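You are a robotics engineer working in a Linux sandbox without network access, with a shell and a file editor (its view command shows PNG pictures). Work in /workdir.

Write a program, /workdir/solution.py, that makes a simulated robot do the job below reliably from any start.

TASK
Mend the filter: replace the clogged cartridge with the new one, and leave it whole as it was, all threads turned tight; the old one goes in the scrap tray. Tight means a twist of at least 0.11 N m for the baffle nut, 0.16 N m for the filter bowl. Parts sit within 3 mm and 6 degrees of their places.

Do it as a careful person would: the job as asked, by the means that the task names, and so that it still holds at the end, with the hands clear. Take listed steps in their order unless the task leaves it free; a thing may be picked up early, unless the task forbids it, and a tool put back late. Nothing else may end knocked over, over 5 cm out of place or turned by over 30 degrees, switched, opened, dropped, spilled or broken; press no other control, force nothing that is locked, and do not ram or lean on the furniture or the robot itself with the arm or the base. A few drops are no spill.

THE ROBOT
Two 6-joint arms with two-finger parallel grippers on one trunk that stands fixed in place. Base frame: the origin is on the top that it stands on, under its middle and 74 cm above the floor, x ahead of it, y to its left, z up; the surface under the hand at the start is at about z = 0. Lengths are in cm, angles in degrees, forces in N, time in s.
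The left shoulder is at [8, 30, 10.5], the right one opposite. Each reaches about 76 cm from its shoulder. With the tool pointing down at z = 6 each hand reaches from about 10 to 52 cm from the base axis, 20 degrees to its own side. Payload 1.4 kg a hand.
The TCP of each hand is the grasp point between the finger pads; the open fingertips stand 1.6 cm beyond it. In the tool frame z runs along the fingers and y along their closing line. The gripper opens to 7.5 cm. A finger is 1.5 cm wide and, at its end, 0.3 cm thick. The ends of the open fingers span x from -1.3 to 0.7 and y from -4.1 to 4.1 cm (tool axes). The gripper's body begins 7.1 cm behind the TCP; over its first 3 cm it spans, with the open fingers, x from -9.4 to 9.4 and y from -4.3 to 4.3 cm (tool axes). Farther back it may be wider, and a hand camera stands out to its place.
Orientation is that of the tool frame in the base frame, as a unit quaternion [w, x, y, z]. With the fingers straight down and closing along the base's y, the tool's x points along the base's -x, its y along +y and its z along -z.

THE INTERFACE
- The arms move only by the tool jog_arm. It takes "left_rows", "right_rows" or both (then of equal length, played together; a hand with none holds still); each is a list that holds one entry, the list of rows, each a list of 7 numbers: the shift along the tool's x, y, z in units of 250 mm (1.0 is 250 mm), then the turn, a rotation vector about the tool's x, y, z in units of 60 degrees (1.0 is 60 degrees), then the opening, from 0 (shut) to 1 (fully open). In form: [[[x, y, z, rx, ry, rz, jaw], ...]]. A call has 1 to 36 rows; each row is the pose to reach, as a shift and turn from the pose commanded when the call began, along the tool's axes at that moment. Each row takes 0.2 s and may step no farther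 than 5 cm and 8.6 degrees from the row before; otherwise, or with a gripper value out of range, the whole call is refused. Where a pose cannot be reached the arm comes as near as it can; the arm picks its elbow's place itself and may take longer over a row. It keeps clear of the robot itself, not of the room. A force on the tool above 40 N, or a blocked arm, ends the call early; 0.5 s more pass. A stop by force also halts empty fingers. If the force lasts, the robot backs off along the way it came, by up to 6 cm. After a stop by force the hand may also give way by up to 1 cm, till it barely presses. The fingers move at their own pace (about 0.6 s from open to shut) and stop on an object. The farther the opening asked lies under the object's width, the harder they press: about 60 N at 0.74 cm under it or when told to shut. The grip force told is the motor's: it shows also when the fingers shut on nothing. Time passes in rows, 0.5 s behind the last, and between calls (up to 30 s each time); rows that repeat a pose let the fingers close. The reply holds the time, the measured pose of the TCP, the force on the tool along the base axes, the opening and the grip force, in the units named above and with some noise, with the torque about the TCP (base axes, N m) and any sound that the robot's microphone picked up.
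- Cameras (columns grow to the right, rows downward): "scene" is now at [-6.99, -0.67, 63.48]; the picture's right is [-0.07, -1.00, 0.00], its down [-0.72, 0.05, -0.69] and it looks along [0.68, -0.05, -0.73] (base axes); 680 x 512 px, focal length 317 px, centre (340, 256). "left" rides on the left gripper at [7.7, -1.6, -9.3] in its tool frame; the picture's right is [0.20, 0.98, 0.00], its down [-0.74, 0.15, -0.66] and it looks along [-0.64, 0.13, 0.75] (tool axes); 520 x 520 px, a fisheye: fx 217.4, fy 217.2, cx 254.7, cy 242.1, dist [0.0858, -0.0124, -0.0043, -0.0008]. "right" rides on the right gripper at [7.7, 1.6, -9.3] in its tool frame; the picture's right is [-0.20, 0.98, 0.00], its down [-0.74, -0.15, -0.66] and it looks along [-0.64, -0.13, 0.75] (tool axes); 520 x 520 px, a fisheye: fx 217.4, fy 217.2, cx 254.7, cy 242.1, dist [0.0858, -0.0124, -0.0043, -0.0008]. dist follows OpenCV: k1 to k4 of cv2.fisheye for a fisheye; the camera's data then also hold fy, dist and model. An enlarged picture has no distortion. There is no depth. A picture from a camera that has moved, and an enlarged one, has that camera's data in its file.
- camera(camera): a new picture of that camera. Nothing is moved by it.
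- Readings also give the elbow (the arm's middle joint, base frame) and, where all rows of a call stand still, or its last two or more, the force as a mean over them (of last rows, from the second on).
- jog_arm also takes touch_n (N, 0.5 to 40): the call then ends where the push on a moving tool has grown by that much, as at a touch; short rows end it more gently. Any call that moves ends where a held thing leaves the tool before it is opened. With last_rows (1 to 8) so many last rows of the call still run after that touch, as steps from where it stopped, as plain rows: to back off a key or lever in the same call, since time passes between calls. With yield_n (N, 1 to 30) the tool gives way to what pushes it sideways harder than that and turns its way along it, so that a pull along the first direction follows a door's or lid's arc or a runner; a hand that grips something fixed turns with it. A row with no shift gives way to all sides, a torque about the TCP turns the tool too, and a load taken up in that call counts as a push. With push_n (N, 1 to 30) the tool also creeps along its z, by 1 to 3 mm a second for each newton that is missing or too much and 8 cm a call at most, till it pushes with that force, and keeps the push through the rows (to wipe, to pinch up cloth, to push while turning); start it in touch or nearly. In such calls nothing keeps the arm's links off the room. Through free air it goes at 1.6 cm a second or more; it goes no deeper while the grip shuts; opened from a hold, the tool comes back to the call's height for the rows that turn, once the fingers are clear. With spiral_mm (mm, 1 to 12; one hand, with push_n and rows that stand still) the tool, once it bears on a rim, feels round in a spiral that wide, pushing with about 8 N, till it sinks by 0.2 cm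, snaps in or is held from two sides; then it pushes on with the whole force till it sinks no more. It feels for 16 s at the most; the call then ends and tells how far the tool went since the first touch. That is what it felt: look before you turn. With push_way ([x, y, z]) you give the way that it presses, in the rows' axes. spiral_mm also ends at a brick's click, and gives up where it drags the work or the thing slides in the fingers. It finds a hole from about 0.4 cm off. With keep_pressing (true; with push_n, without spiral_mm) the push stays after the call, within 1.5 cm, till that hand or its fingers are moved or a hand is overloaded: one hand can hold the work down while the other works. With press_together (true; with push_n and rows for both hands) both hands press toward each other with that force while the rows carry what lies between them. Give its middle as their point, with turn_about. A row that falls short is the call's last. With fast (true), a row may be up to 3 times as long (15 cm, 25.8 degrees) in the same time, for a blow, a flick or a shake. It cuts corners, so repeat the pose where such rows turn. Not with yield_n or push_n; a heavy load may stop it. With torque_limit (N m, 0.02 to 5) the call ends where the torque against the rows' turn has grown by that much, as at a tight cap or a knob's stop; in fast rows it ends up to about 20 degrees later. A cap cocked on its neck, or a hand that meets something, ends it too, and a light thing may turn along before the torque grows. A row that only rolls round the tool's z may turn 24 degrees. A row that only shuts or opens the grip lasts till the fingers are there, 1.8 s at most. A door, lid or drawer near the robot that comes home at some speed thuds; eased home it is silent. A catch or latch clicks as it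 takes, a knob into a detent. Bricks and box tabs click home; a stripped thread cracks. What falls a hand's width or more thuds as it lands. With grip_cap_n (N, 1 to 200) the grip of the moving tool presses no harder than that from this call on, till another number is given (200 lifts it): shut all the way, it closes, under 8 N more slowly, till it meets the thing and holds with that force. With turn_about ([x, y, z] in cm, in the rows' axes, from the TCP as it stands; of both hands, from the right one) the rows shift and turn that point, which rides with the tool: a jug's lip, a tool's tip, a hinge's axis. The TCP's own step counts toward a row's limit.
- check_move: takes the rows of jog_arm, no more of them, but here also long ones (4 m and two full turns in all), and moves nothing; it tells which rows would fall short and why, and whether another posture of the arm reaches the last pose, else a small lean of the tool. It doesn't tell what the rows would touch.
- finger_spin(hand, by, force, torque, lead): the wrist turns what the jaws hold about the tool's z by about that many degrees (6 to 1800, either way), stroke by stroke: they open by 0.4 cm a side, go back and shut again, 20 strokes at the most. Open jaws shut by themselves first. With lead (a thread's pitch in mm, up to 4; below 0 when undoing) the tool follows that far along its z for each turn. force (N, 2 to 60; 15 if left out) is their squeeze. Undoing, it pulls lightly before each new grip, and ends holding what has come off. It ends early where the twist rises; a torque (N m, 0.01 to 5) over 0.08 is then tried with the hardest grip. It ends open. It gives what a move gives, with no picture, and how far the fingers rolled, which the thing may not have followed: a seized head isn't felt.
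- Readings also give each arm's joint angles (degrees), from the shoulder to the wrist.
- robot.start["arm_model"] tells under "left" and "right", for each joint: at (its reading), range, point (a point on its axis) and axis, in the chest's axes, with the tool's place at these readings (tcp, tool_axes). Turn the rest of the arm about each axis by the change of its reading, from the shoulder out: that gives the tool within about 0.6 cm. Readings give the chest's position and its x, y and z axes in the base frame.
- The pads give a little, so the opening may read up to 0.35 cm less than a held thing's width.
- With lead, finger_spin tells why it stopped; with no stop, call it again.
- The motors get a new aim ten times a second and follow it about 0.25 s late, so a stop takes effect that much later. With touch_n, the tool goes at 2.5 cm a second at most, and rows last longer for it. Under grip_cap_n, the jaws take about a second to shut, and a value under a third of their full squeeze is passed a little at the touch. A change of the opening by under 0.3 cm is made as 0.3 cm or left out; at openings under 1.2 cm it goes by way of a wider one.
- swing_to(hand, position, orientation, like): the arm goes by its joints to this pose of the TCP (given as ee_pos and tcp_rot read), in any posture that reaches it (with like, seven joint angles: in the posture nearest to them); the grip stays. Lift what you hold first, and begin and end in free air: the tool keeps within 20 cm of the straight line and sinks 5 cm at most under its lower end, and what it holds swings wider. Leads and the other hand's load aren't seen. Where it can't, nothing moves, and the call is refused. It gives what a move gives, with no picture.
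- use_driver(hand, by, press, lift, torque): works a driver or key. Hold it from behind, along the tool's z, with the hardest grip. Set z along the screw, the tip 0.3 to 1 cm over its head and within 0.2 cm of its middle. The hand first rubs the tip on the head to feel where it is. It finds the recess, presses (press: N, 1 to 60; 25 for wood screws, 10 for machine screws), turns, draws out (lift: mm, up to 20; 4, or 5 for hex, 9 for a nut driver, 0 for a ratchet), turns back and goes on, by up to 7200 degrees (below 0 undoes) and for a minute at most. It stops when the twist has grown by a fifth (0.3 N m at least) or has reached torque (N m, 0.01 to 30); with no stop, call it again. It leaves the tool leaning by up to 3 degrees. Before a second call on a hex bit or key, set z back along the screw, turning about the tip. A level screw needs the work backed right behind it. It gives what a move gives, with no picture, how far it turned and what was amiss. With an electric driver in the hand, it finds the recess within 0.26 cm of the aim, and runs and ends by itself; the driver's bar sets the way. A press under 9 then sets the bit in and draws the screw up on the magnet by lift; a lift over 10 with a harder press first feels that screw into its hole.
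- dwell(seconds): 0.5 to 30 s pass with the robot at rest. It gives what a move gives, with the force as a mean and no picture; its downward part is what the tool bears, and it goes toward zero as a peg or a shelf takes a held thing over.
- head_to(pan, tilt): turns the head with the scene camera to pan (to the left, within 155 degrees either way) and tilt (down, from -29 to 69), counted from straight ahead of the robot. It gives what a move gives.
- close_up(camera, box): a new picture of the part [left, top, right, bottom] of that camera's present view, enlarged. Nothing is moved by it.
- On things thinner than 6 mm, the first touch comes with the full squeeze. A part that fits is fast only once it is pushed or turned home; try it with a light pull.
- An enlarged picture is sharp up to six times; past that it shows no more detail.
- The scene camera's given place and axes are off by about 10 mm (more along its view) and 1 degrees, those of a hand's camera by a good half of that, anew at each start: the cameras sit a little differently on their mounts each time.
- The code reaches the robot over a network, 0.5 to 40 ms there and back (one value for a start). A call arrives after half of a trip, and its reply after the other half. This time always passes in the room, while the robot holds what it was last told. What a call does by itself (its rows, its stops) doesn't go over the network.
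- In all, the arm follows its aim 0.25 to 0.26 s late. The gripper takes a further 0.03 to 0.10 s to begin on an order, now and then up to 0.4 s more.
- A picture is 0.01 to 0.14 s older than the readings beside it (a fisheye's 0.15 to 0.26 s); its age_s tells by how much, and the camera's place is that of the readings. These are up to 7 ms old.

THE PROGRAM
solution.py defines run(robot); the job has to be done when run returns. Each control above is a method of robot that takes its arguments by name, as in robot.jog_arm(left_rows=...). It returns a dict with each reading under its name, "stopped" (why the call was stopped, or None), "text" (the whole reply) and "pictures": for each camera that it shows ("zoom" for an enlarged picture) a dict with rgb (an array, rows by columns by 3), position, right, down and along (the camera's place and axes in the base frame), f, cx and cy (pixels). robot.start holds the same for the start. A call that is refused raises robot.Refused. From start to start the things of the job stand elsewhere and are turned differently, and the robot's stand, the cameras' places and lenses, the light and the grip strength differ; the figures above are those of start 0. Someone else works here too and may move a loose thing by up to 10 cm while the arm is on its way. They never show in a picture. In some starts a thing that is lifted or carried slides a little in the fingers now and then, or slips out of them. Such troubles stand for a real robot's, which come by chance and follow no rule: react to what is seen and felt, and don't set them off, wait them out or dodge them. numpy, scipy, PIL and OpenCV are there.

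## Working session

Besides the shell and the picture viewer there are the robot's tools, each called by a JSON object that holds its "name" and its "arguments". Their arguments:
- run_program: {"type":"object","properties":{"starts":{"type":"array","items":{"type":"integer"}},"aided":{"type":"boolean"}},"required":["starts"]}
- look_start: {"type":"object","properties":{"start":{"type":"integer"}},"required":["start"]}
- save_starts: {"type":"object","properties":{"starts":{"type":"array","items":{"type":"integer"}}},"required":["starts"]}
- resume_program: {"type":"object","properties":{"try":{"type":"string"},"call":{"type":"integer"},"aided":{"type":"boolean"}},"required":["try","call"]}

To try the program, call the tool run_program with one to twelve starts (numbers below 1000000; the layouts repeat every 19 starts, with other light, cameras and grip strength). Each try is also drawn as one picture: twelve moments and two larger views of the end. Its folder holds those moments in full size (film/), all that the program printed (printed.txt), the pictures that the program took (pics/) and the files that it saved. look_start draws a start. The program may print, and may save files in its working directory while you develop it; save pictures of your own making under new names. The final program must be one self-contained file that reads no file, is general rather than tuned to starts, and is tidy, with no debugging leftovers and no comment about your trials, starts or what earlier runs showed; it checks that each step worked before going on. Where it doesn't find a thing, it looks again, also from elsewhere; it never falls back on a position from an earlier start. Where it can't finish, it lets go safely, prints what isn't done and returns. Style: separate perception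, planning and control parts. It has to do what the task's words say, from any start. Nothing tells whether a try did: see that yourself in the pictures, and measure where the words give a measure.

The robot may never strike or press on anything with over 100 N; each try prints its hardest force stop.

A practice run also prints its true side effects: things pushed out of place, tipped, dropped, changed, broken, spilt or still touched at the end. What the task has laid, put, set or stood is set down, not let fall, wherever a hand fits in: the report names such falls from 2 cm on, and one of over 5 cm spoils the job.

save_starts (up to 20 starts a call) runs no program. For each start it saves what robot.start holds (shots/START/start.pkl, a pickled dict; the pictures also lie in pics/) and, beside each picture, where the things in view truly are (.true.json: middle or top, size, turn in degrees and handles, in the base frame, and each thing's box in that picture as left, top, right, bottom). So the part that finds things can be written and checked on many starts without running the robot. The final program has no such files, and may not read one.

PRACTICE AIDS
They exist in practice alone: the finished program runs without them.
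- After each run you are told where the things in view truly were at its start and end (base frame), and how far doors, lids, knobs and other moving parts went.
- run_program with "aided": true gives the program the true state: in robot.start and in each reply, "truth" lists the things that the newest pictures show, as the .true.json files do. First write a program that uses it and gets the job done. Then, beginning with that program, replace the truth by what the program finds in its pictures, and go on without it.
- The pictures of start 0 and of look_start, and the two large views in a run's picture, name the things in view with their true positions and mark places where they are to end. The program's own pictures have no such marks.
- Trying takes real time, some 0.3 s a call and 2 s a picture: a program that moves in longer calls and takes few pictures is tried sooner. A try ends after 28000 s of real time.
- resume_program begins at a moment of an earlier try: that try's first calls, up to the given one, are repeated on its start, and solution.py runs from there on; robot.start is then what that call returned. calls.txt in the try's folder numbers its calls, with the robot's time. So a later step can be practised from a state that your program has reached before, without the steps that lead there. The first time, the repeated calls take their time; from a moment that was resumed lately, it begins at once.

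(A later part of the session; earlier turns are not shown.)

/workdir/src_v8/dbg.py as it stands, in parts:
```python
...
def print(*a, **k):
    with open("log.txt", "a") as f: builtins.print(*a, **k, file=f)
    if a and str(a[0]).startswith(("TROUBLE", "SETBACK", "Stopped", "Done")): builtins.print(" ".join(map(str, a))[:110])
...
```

{"name": "resume_program", "arguments": {"try": "071_start152", "call": 604, "aided": true}}

```text
start 152: the program ran to its end; ended at 1182 s after 1 calls; force stops 0; side effects: filter bowl is still touched; picture: runs/073_start152/film.png
truly, at the start (base frame, cm): cartridge middle [31.7, -8.8, 2.5], turned -68.0 degrees; baffle nut middle [34.0, -1.0, 9.0], turned -90.0 degrees; filter bowl middle [34.0, -1.0, 9.0], turned -90.0 degrees; bowl guard middle [34.0, -1.0, 7.9], turned -90.0 degrees; scrap tray top [37.8, 9.0, 1.2], turned 4.0 degrees; grey t-shirt middle [30.7, 46.7, 4.4], its own corners (two of the hem, then the upper outer ends) [[31.6, 37.3, 0.4], [28.8, 47.7, 0.2], [43.6, 38.6, 1.2], [24.8, 39.8, 0.1]], the middle of its top edge [34.0, 57.7, 0.4], 12% lying open; scrap tray middle [37.8, 9.0, 2.2], turned 4.0 degrees; yellow cloth middle [26.6, -48.0, 1.7], its own corners [[36.7, -45.4, 0.8], [34.6, -53.5, 0.1], [21.4, -51.5, 0.1], [21.7, -37.9, 0.1]], 29% lying open; filter head middle [34.0, -1.0, 5.2], turned -90.0 degrees; filter leaflet middle [58.8, -4.7, 13.3], turned -90.0 degrees; filter service board middle [34.0, -1.0, 1.0], turned -90.0 degrees
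truly, at the end (base frame, cm): cartridge middle [34.0, -1.1, 6.6], turned -92.0 degrees; baffle nut middle [34.0, -1.2, 9.1], turned 85.0 degrees; filter bowl middle [34.0, -1.2, 9.1], turned 84.0 degrees; bowl guard middle [28.2, 20.0, 3.7], turned -67.0 degrees; clogged cartridge middle [37.9, 9.2, 2.9], turned -104.0 degrees; scrap tray top [37.8, 9.0, 1.2], turned 4.0 degrees; filter head middle [34.0, -1.1, 5.2], turned -91.0 degrees; filter service board middle [34.0, -1.0, 1.0], turned -90.0 degrees; scrap tray middle [37.8, 9.0, 2.2], turned 4.0 degrees; filter leaflet middle [58.8, -4.7, 13.3], turned -90.0 degrees; yellow cloth middle [26.6, -48.0, 1.7], its own corners [[36.7, -45.4, 0.8], [34.6, -53.5, 0.1], [21.4, -51.5, 0.1], [21.7, -37.9, 0.1]], 29% lying open
t 1181.9 left Tz 0.31 w 4.24 grip 23.6 [('nut', 9.1, 85.0), ('bowl', 9.1, 84.0), ('head', 5.2, -91.0)]
```

{"name": "resume_program", "arguments": {"try": "071_start153", "call": 479, "aided": true}}

```text
start 153: the program ran to its end; ended at 947 s after 1 calls; force stops 0; side effects: filter baffle is still touched; picture: runs/074_start153/film.png
truly, at the start (base frame, cm): cartridge middle [29.5, 12.0, 2.5], turned -21.0 degrees; baffle nut middle [29.0, 4.0, 9.0], turned -90.0 degrees; filter bowl middle [29.0, 4.0, 9.0], turned -90.0 degrees; bowl guard middle [29.0, 4.0, 7.9], turned -90.0 degrees; scrap tray top [33.5, -13.5, 1.2], turned -90.0 degrees; scrap tray middle [33.5, -13.5, 2.2], turned -90.0 degrees; yellow cloth middle [21.6, -43.0, 1.7], its own corners [[31.7, -40.4, 0.8], [29.6, -48.5, 0.1], [16.4, -46.5, 0.1], [16.7, -32.9, 0.1]], 29% lying open; filter leaflet middle [53.1, 6.9, 13.3], turned -87.0 degrees; grey t-shirt middle [25.7, 51.7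, 4.4], its own corners (two of the hem, then the upper outer ends) [[26.6, 42.3, 0.4], [23.8, 52.7, 0.2], [38.6, 43.6, 1.2], [19.8, 44.8, 0.1]], the middle of its top edge [29.0, 62.7, 0.4], 12% lying open; filter head middle [29.0, 4.0, 5.2], turned -90.0 degrees; filter service board middle [29.0, 4.0, 1.0], turned -90.0 degrees
truly, at the end (base frame, cm): cartridge middle [29.0, 3.9, 6.6], turned 15.0 degrees; baffle nut middle [29.0, 4.0, 9.1], turned 70.0 degrees; filter bowl middle [21.6, -6.7, 5.5], turned 65.0 degrees; bowl guard middle [33.7, 21.5, 3.7], turned -57.0 degrees; clogged cartridge middle [33.4, -13.5, 2.9], turned -147.0 degrees; scrap tray top [33.5, -13.5, 1.2], turned -90.0 degrees; filter head middle [29.0, 4.0, 5.2], turned -91.0 degrees; filter service board middle [29.0, 4.0, 1.0], turned -90.0 degrees; scrap tray middle [33.5, -13.5, 2.2], turned -90.0 degrees; filter leaflet middle [53.1, 6.9, 13.3], turned -87.0 degrees; yellow cloth middle [21.6, -43.0, 1.7], its own corners [[31.7, -40.4, 0.8], [29.6, -48.5, 0.1], [16.4, -46.5, 0.1], [16.7, -32.9, 0.1]], 29% lying open
t 946.8 left Tz 0.4 w 2.33 grip 43.5 [('nut', 9.1, 70.0), ('bowl', 5.5, 65.0), ('head', 5.2, -91.0)]
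```

{"name": "resume_program", "arguments": {"try": "071_start153", "call": 562, "aided": true}}

```text
start 153: the program ran to its end; ended at 1121 s after 1 calls; force stops 0; side effects: filter bowl is still touched; picture: runs/075_start153/film.png
truly, at the start (base frame, cm): cartridge middle [29.5, 12.0, 2.5], turned -21.0 degrees; baffle nut middle [29.0, 4.0, 9.0], turned -90.0 degrees; filter bowl middle [29.0, 4.0, 9.0], turned -90.0 degrees; bowl guard middle [29.0, 4.0, 7.9], turned -90.0 degrees; scrap tray top [33.5, -13.5, 1.2], turned -90.0 degrees; scrap tray middle [33.5, -13.5, 2.2], turned -90.0 degrees; yellow cloth middle [21.6, -43.0, 1.7], its own corners [[31.7, -40.4, 0.8], [29.6, -48.5, 0.1], [16.4, -46.5, 0.1], [16.7, -32.9, 0.1]], 29% lying open; filter leaflet middle [53.1, 6.9, 13.3], turned -87.0 degrees; grey t-shirt middle [25.7, 51.7, 4.4], its own corners (two of the hem, then the upper outer ends) [[26.6, 42.3, 0.4], [23.8, 52.7, 0.2], [38.6, 43.6, 1.2], [19.8, 44.8, 0.1]], the middle of its top edge [29.0, 62.7, 0.4], 12% lying open; filter head middle [29.0, 4.0, 5.2], turned -90.0 degrees; filter service board middle [29.0, 4.0, 1.0], turned -90.0 degrees
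truly, at the end (base frame, cm): cartridge middle [29.0, 3.9, 6.6], turned 15.0 degrees; baffle nut middle [29.0, 4.0, 9.1], turned 70.0 degrees; filter bowl middle [29.0, 4.0, 9.0], turned 88.0 degrees; bowl guard middle [33.7, 21.5, 3.7], turned -57.0 degrees; clogged cartridge middle [33.4, -13.5, 2.9], turned -148.0 degrees; scrap tray top [33.5, -13.5, 1.2], turned -90.0 degrees; filter head middle [29.0, 4.0, 5.2], turned -91.0 degrees; filter service board middle [29.0, 4.0, 1.0], turned -90.0 degrees; scrap tray middle [33.5, -13.5, 2.2], turned -90.0 degrees; filter leaflet middle [53.1, 6.9, 13.3], turned -87.0 degrees; yellow cloth middle [21.6, -43.0, 1.7], its own corners [[31.7, -40.4, 0.8], [29.6, -48.5, 0.1], [16.4, -46.5, 0.1], [16.7, -32.9, 0.1]], 29% lying open
t 1121.4 left Tz 0.34 w 4.25 grip 21.1 [('nut', 9.1, 70.0), ('bowl', 9.0, 88.0), ('head', 5.2, -91.0)]
```

{"name": "resume_program", "arguments": {"try": "071_start154", "call": 507, "aided": true}}

```text
start 154: the program ran to its end; ended at 962 s after 1 calls; force stops 0; side effects: filter baffle is still touched; picture: runs/076_start154/film.png
truly, at the start (base frame, cm): cartridge middle [40.6, 22.6, 2.5], turned -75.0 degrees; baffle nut middle [34.0, 14.0, 9.0], turned -90.0 degrees; filter bowl middle [34.0, 14.0, 9.0], turned -90.0 degrees; bowl guard middle [34.0, 14.0, 7.9], turned -90.0 degrees; clogged cartridge middle [34.0, 14.0, 6.6], turned -90.0 degrees; scrap tray top [38.5, -3.5, 1.2], turned -90.0 degrees; yellow cloth middle [26.6, -33.0, 1.7], its own corners [[36.7, -30.4, 0.8], [34.6, -38.5, 0.1], [21.4, -36.5, 0.1], [21.7, -22.9, 0.1]], 29% lying open; filter head middle [34.0, 14.0, 5.2], turned -90.0 degrees; filter service board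 middle [34.0, 14.0, 1.0], turned -90.0 degrees; scrap tray middle [38.5, -3.5, 2.2], turned -90.0 degrees; filter leaflet middle [60.6, 9.4, 13.3], turned -91.0 degrees; grey t-shirt middle [30.7, 61.7, 4.4], its own corners (two of the hem, then the upper outer ends) [[31.6, 52.3, 0.4], [28.8, 62.7, 0.2], [43.6, 53.6, 1.2], [24.8, 54.8, 0.1]], the middle of its top edge [34.0, 72.7, 0.4], 12% lying open
truly, at the end (base frame, cm): cartridge middle [34.0, 14.0, 6.6], turned -124.0 degrees; baffle nut middle [34.0, 14.0, 9.1], turned 73.0 degrees; filter bowl middle [40.3, 35.0, 5.5], turned 123.0 degrees; bowl guard middle [31.6, 26.4, 3.7], turned -69.0 degrees; clogged cartridge middle [38.2, -3.4, 2.9], turned -68.0 degrees; scrap tray top [38.5, -3.5, 1.2], turned -90.0 degrees; filter head middle [34.0, 14.0, 5.2], turned -91.0 degrees; filter service board middle [34.0, 14.0, 1.0], turned -90.0 degrees; scrap tray middle [38.5, -3.5, 2.2], turned -90.0 degrees; yellow cloth middle [26.6, -33.0, 1.7], its own corners [[36.7, -30.4, 0.8], [34.6, -38.5, 0.1], [21.4, -36.5, 0.1], [21.7, -22.9, 0.1]], 29% lying open; filter leaflet middle [60.6, 9.4, 13.3], turned -91.0 degrees
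t 962.3 left Tz 0.33 w 2.34 grip 41.8 [('nut', 9.1, 73.0), ('bowl', 5.5, 123.0), ('head', 5.2, -91.0)]
```

{"name": "resume_program", "arguments": {"try": "071_start154", "call": 595, "aided": true}}

```text
start 154: the program ran to its end; ended at 1153 s after 1 calls; force stops 0; side effects: filter bowl is still touched; picture: runs/077_start154/film.png
truly, at the start (base frame, cm): cartridge middle [40.6, 22.6, 2.5], turned -75.0 degrees; baffle nut middle [34.0, 14.0, 9.0], turned -90.0 degrees; filter bowl middle [34.0, 14.0, 9.0], turned -90.0 degrees; bowl guard middle [34.0, 14.0, 7.9], turned -90.0 degrees; clogged cartridge middle [34.0, 14.0, 6.6], turned -90.0 degrees; scrap tray top [38.5, -3.5, 1.2], turned -90.0 degrees; yellow cloth middle [26.6, -33.0, 1.7], its own corners [[36.7, -30.4, 0.8], [34.6, -38.5, 0.1], [21.4, -36.5, 0.1], [21.7, -22.9, 0.1]], 29% lying open; filter head middle [34.0, 14.0, 5.2], turned -90.0 degrees; filter service board middle [34.0, 14.0, 1.0], turned -90.0 degrees; scrap tray middle [38.5, -3.5, 2.2], turned -90.0 degrees; filter leaflet middle [60.6, 9.4, 13.3], turned -91.0 degrees; grey t-shirt middle [30.7, 61.7, 4.4], its own corners (two of the hem, then the upper outer ends) [[31.6, 52.3, 0.4], [28.8, 62.7, 0.2], [43.6, 53.6, 1.2], [24.8, 54.8, 0.1]], the middle of its top edge [34.0, 72.7, 0.4], 12% lying open
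truly, at the end (base frame, cm): cartridge middle [34.0, 14.0, 6.6], turned -124.0 degrees; baffle nut middle [34.0, 14.0, 9.0], turned 73.0 degrees; filter bowl middle [34.0, 14.0, 9.0], turned 85.0 degrees; bowl guard middle [31.6, 26.3, 3.7], turned -69.0 degrees; clogged cartridge middle [38.2, -3.4, 2.9], turned -68.0 degrees; scrap tray top [38.5, -3.5, 1.2], turned -90.0 degrees; filter head middle [34.0, 14.0, 5.2], turned -91.0 degrees; filter service board middle [34.0, 14.0, 1.0], turned -90.0 degrees; yellow cloth middle [26.6, -33.0, 1.7], its own corners [[36.7, -30.4, 0.8], [34.6, -38.5, 0.1], [21.4, -36.5, 0.1], [21.7, -22.9, 0.1]], 29% lying open; scrap tray middle [38.5, -3.5, 2.2], turned -90.0 degrees; filter leaflet middle [60.6, 9.4, 13.3], turned -91.0 degrees
t 1153.5 left Tz 0.33 w 1.17 grip 25.9 [('nut', 9.0, 73.0), ('bowl', 9.0, 85.0), ('head', 5.2, -91.0)]
```

{"name": "resume_program", "arguments": {"try": "071_start155", "call": 493, "aided": true}}

```text
start 155: the program ran to its end; ended at 952 s after 1 calls; force stops 0; side effects: filter baffle is still touched; picture: runs/078_start155/film.png
truly, at the start (base frame, cm): cartridge middle [36.1, 12.8, 2.5], turned -68.0 degrees; baffle nut middle [34.0, 4.0, 9.0], turned -90.0 degrees; filter bowl middle [34.0, 4.0, 9.0], turned -90.0 degrees; bowl guard middle [34.0, 4.0, 7.9], turned -90.0 degrees; scrap tray top [38.5, -13.5, 1.2], turned -90.0 degrees; scrap tray middle [38.5, -13.5, 2.2], turned -90.0 degrees; yellow cloth middle [26.6, -43.0, 1.7], its own corners [[36.7, -40.4, 0.8], [34.6, -48.5, 0.1], [21.4, -46.5, 0.1], [21.7, -32.9, 0.1]], 29% lying open; grey t-shirt middle [30.7, 51.7, 4.4], its own corners (two of the hem, then the upper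 outer ends) [[31.6, 42.3, 0.4], [28.8, 52.7, 0.2], [43.6, 43.6, 1.2], [24.8, 44.8, 0.1]], the middle of its top edge [34.0, 62.7, 0.4], 12% lying open; filter head middle [34.0, 4.0, 5.2], turned -90.0 degrees; filter service board middle [34.0, 4.0, 1.0], turned -90.0 degrees; filter leaflet middle [60.2, -1.9, 13.3], turned -95.0 degrees
truly, at the end (base frame, cm): cartridge middle [34.0, 4.0, 6.6], turned -143.0 degrees; baffle nut middle [34.0, 4.0, 9.1], turned 85.0 degrees; filter bowl middle [35.3, 23.2, 5.5], turned 120.0 degrees; bowl guard middle [26.6, 14.4, 3.7], turned -83.0 degrees; clogged cartridge middle [38.3, -13.6, 2.9], turned -129.0 degrees; scrap tray top [38.5, -13.5, 1.2], turned -90.0 degrees; filter head middle [34.0, 4.0, 5.2], turned -91.0 degrees; filter service board middle [34.0, 4.0, 1.0], turned -90.0 degrees; scrap tray middle [38.5, -13.5, 2.2], turned -90.0 degrees; yellow cloth middle [26.6, -43.0, 1.7], its own corners [[36.7, -40.4, 0.8], [34.6, -48.5, 0.1], [21.4, -46.5, 0.1], [21.7, -32.9, 0.1]], 29% lying open; filter leaflet middle [60.2, -1.9, 13.3], turned -95.0 degrees
t 951.7 left Tz 0.35 w 2.4 grip 40.4 [('nut', 9.1, 85.0), ('bowl', 5.5, 120.0), ('head', 5.2, -91.0)]
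```

{"name": "resume_program", "arguments": {"try": "071_start155", "call": 578, "aided": true}}

```text
start 155: the program ran to its end; ended at 1126 s after 1 calls; force stops 0; side effects: filter bowl is still touched; picture: runs/079_start155/film.png
truly, at the start (base frame, cm): cartridge middle [36.1, 12.8, 2.5], turned -68.0 degrees; baffle nut middle [34.0, 4.0, 9.0], turned -90.0 degrees; filter bowl middle [34.0, 4.0, 9.0], turned -90.0 degrees; bowl guard middle [34.0, 4.0, 7.9], turned -90.0 degrees; scrap tray top [38.5, -13.5, 1.2], turned -90.0 degrees; scrap tray middle [38.5, -13.5, 2.2], turned -90.0 degrees; yellow cloth middle [26.6, -43.0, 1.7], its own corners [[36.7, -40.4, 0.8], [34.6, -48.5, 0.1], [21.4, -46.5, 0.1], [21.7, -32.9, 0.1]], 29% lying open; grey t-shirt middle [30.7, 51.7, 4.4], its own corners (two of the hem, then the upper outer ends) [[31.6, 42.3, 0.4], [28.8, 52.7, 0.2], [43.6, 43.6, 1.2], [24.8, 44.8, 0.1]], the middle of its top edge [34.0, 62.7, 0.4], 12% lying open; filter head middle [34.0, 4.0, 5.2], turned -90.0 degrees; filter service board middle [34.0, 4.0, 1.0], turned -90.0 degrees; filter leaflet middle [60.2, -1.9, 13.3], turned -95.0 degrees
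truly, at the end (base frame, cm): cartridge middle [34.0, 4.0, 6.6], turned -143.0 degrees; baffle nut middle [34.0, 4.0, 9.1], turned 85.0 degrees; filter bowl middle [34.0, 4.0, 9.0], turned 95.0 degrees; bowl guard middle [26.6, 14.4, 3.7], turned -83.0 degrees; clogged cartridge middle [38.3, -13.6, 2.9], turned -129.0 degrees; scrap tray top [38.5, -13.5, 1.2], turned -90.0 degrees; filter head middle [34.0, 4.0, 5.2], turned -91.0 degrees; filter service board middle [34.0, 4.0, 1.0], turned -90.0 degrees; scrap tray middle [38.5, -13.5, 2.2], turned -90.0 degrees; yellow cloth middle [26.6, -43.0, 1.7], its own corners [[36.7, -40.4, 0.8], [34.6, -48.5, 0.1], [21.4, -46.5, 0.1], [21.7, -32.9, 0.1]], 29% lying open; filter leaflet middle [60.2, -1.9, 13.3], turned -95.0 degrees
t 1126.1 left Tz 0.27 w 4.22 grip 22.3 [('nut', 9.1, 85.0), ('bowl', 9.0, 95.0), ('head', 5.2, -91.0)]
```

{"name": "resume_program", "arguments": {"try": "071_start156", "call": 500, "aided": true}}

```text
start 156: the program ran to its end; ended at 971 s after 1 calls; force stops 0; side effects: filter baffle is still touched; picture: runs/080_start156/film.png
truly, at the start (base frame, cm): cartridge middle [29.8, 14.2, 2.5], turned -107.0 degrees; baffle nut middle [34.0, -1.0, 9.0], turned -90.0 degrees; filter bowl middle [34.0, -1.0, 9.0], turned -90.0 degrees; bowl guard middle [34.0, -1.0, 7.9], turned -90.0 degrees; scrap tray top [38.5, -18.5, 1.2], turned -90.0 degrees; scrap tray middle [38.5, -18.5, 2.2], turned -90.0 degrees; grey t-shirt middle [30.7, 46.7, 4.4], its own corners (two of the hem, then the upper outer ends) [[31.6, 37.3, 0.4], [28.8, 47.7, 0.2], [43.6, 38.6, 1.2], [24.8, 39.8, 0.1]], the middle of its top edge [34.0, 57.7, 0.4], 12% lying open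; yellow cloth middle [26.6, -48.0, 1.7], its own corners [[36.7, -45.4, 0.8], [34.6, -53.5, 0.1], [21.4, -51.5, 0.1], [21.7, -37.9, 0.1]], 29% lying open; filter leaflet middle [60.0, -6.9, 13.3], turned -86.0 degrees; filter head middle [34.0, -1.0, 5.2], turned -90.0 degrees; filter service board middle [34.0, -1.0, 1.0], turned -90.0 degrees
truly, at the end (base frame, cm): cartridge middle [34.0, -1.1, 6.6], turned -122.0 degrees; baffle nut middle [34.0, -1.0, 9.1], turned 73.0 degrees; filter bowl middle [26.6, -11.6, 5.5], turned 69.0 degrees; bowl guard middle [38.7, 11.1, 3.7], turned -73.0 degrees; clogged cartridge middle [38.2, -18.5, 2.9], turned -129.0 degrees; scrap tray top [38.5, -18.5, 1.2], turned -90.0 degrees; filter head middle [34.0, -1.0, 5.2], turned -91.0 degrees; filter service board middle [34.0, -1.0, 1.0], turned -90.0 degrees; scrap tray middle [38.5, -18.5, 2.2], turned -90.0 degrees; yellow cloth middle [26.6, -48.0, 1.7], its own corners [[36.7, -45.4, 0.8], [34.6, -53.5, 0.1], [21.4, -51.5, 0.1], [21.7, -37.9, 0.1]], 29% lying open; filter leaflet middle [60.0, -6.9, 13.3], turned -86.0 degrees
t 970.8 left Tz 0.37 w 2.38 grip 42.3 [('nut', 9.1, 73.0), ('bowl', 5.5, 69.0), ('head', 5.2, -91.0)]
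```

{"name": "resume_program", "arguments": {"try": "071_start156", "call": 590, "aided": true}}

```text
start 156: the program ran to its end; ended at 1159 s after 1 calls; force stops 0; side effects: filter bowl is still touched; picture: runs/081_start156/film.png
truly, at the start (base frame, cm): cartridge middle [29.8, 14.2, 2.5], turned -107.0 degrees; baffle nut middle [34.0, -1.0, 9.0], turned -90.0 degrees; filter bowl middle [34.0, -1.0, 9.0], turned -90.0 degrees; bowl guard middle [34.0, -1.0, 7.9], turned -90.0 degrees; scrap tray top [38.5, -18.5, 1.2], turned -90.0 degrees; scrap tray middle [38.5, -18.5, 2.2], turned -90.0 degrees; grey t-shirt middle [30.7, 46.7, 4.4], its own corners (two of the hem, then the upper outer ends) [[31.6, 37.3, 0.4], [28.8, 47.7, 0.2], [43.6, 38.6, 1.2], [24.8, 39.8, 0.1]], the middle of its top edge [34.0, 57.7, 0.4], 12% lying open; yellow cloth middle [26.6, -48.0, 1.7], its own corners [[36.7, -45.4, 0.8], [34.6, -53.5, 0.1], [21.4, -51.5, 0.1], [21.7, -37.9, 0.1]], 29% lying open; filter leaflet middle [60.0, -6.9, 13.3], turned -86.0 degrees; filter head middle [34.0, -1.0, 5.2], turned -90.0 degrees; filter service board middle [34.0, -1.0, 1.0], turned -90.0 degrees
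truly, at the end (base frame, cm): cartridge middle [34.0, -1.1, 6.6], turned -122.0 degrees; baffle nut middle [34.0, -1.0, 9.0], turned 74.0 degrees; filter bowl middle [34.0, -1.0, 9.0], turned 84.0 degrees; bowl guard middle [38.7, 11.0, 3.7], turned -73.0 degrees; clogged cartridge middle [38.2, -18.5, 2.9], turned -129.0 degrees; scrap tray top [38.5, -18.5, 1.2], turned -90.0 degrees; filter head middle [34.0, -1.0, 5.2], turned -91.0 degrees; filter service board middle [34.0, -1.0, 1.0], turned -90.0 degrees; scrap tray middle [38.5, -18.5, 2.2], turned -90.0 degrees; yellow cloth middle [26.6, -48.0, 1.7], its own corners [[36.7, -45.4, 0.8], [34.6, -53.5, 0.1], [21.4, -51.5, 0.1], [21.7, -37.9, 0.1]], 29% lying open; filter leaflet middle [60.0, -6.9, 13.3], turned -86.0 degrees
t 1158.7 left Tz 0.39 w 4.25 grip 25.6 [('nut', 9.0, 74.0), ('bowl', 9.0, 84.0), ('head', 5.2, -91.0)]
```

{"name": "resume_program", "arguments": {"try": "071_start157", "call": 499, "aided": true}}

```text
start 157: the program ran to its end; ended at 954 s after 1 calls; force stops 0; side effects: filter baffle is still touched; picture: runs/082_start157/film.png
truly, at the start (base frame, cm): cartridge middle [30.3, 26.2, 2.5], turned 45.0 degrees; baffle nut middle [34.0, 14.0, 9.0], turned -90.0 degrees; filter bowl middle [34.0, 14.0, 9.0], turned -90.0 degrees; bowl guard middle [34.0, 14.0, 7.9], turned -90.0 degrees; clogged cartridge middle [34.0, 14.0, 6.6], turned -90.0 degrees; scrap tray top [38.5, -3.5, 1.2], turned -90.0 degrees; yellow cloth middle [26.6, -33.0, 1.7], its own corners [[36.7, -30.4, 0.8], [34.6, -38.5, 0.1], [21.4, -36.5, 0.1], [21.7, -22.9, 0.1]], 29% lying open; filter head middle [34.0, 14.0, 5.2], turned -90.0 degrees; filter service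 board middle [34.0, 14.0, 1.0], turned -90.0 degrees; filter leaflet middle [58.2, 7.7, 13.3], turned -93.0 degrees; scrap tray middle [38.5, -3.5, 2.2], turned -90.0 degrees; grey t-shirt middle [30.7, 61.7, 4.4], its own corners (two of the hem, then the upper outer ends) [[31.6, 52.3, 0.4], [28.8, 62.7, 0.2], [43.6, 53.6, 1.2], [24.8, 54.8, 0.1]], the middle of its top edge [34.0, 72.7, 0.4], 12% lying open
truly, at the end (base frame, cm): cartridge middle [34.0, 13.9, 6.6], turned 38.0 degrees; baffle nut middle [34.0, 14.0, 9.0], turned 67.0 degrees; filter bowl middle [33.6, 34.9, 5.5], turned 126.0 degrees; bowl guard middle [40.6, 26.3, 3.7], turned -66.0 degrees; clogged cartridge middle [38.4, -3.5, 2.9], turned -58.0 degrees; scrap tray top [38.5, -3.5, 1.2], turned -90.0 degrees; filter head middle [34.0, 14.0, 5.2], turned -91.0 degrees; filter service board middle [34.0, 14.0, 1.0], turned -90.0 degrees; scrap tray middle [38.5, -3.5, 2.2], turned -90.0 degrees; yellow cloth middle [26.6, -33.0, 1.7], its own corners [[36.7, -30.4, 0.8], [34.6, -38.5, 0.1], [21.4, -36.5, 0.1], [21.7, -22.9, 0.1]], 29% lying open; filter leaflet middle [58.2, 7.7, 13.3], turned -93.0 degrees
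t 954.2 left Tz 0.37 w 2.35 grip 37.0 [('nut', 9.0, 67.0), ('bowl', 5.5, 126.0), ('head', 5.2, -91.0)]
```

{"name": "resume_program", "arguments": {"try": "071_start157", "call": 588, "aided": true}}

```text
start 157: the program ran to its end; ended at 1135 s after 1 calls; force stops 0; side effects: filter bowl is still touched; picture: runs/083_start157/film.png
truly, at the start (base frame, cm): cartridge middle [30.3, 26.2, 2.5], turned 45.0 degrees; baffle nut middle [34.0, 14.0, 9.0], turned -90.0 degrees; filter bowl middle [34.0, 14.0, 9.0], turned -90.0 degrees; bowl guard middle [34.0, 14.0, 7.9], turned -90.0 degrees; clogged cartridge middle [34.0, 14.0, 6.6], turned -90.0 degrees; scrap tray top [38.5, -3.5, 1.2], turned -90.0 degrees; yellow cloth middle [26.6, -33.0, 1.7], its own corners [[36.7, -30.4, 0.8], [34.6, -38.5, 0.1], [21.4, -36.5, 0.1], [21.7, -22.9, 0.1]], 29% lying open; filter head middle [34.0, 14.0, 5.2], turned -90.0 degrees; filter service board middle [34.0, 14.0, 1.0], turned -90.0 degrees; filter leaflet middle [58.2, 7.7, 13.3], turned -93.0 degrees; scrap tray middle [38.5, -3.5, 2.2], turned -90.0 degrees; grey t-shirt middle [30.7, 61.7, 4.4], its own corners (two of the hem, then the upper outer ends) [[31.6, 52.3, 0.4], [28.8, 62.7, 0.2], [43.6, 53.6, 1.2], [24.8, 54.8, 0.1]], the middle of its top edge [34.0, 72.7, 0.4], 12% lying open
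truly, at the end (base frame, cm): cartridge middle [34.0, 14.0, 6.6], turned 38.0 degrees; baffle nut middle [34.0, 14.0, 9.1], turned 67.0 degrees; filter bowl middle [34.0, 14.0, 9.0], turned 91.0 degrees; bowl guard middle [40.6, 26.3, 3.7], turned -66.0 degrees; clogged cartridge middle [38.4, -3.5, 2.9], turned -59.0 degrees; scrap tray top [38.5, -3.5, 1.2], turned -90.0 degrees; filter head middle [34.0, 14.0, 5.2], turned -91.0 degrees; filter service board middle [34.0, 14.0, 1.0], turned -90.0 degrees; scrap tray middle [38.5, -3.5, 2.2], turned -90.0 degrees; yellow cloth middle [26.6, -33.0, 1.7], its own corners [[36.7, -30.4, 0.8], [34.6, -38.5, 0.1], [21.4, -36.5, 0.1], [21.7, -22.9, 0.1]], 29% lying open; filter leaflet middle [58.2, 7.7, 13.3], turned -93.0 degrees
t 1134.6 left Tz 0.34 w 4.22 grip 20.6 [('nut', 9.1, 67.0), ('bowl', 9.0, 91.0), ('head', 5.2, -91.0)]
```

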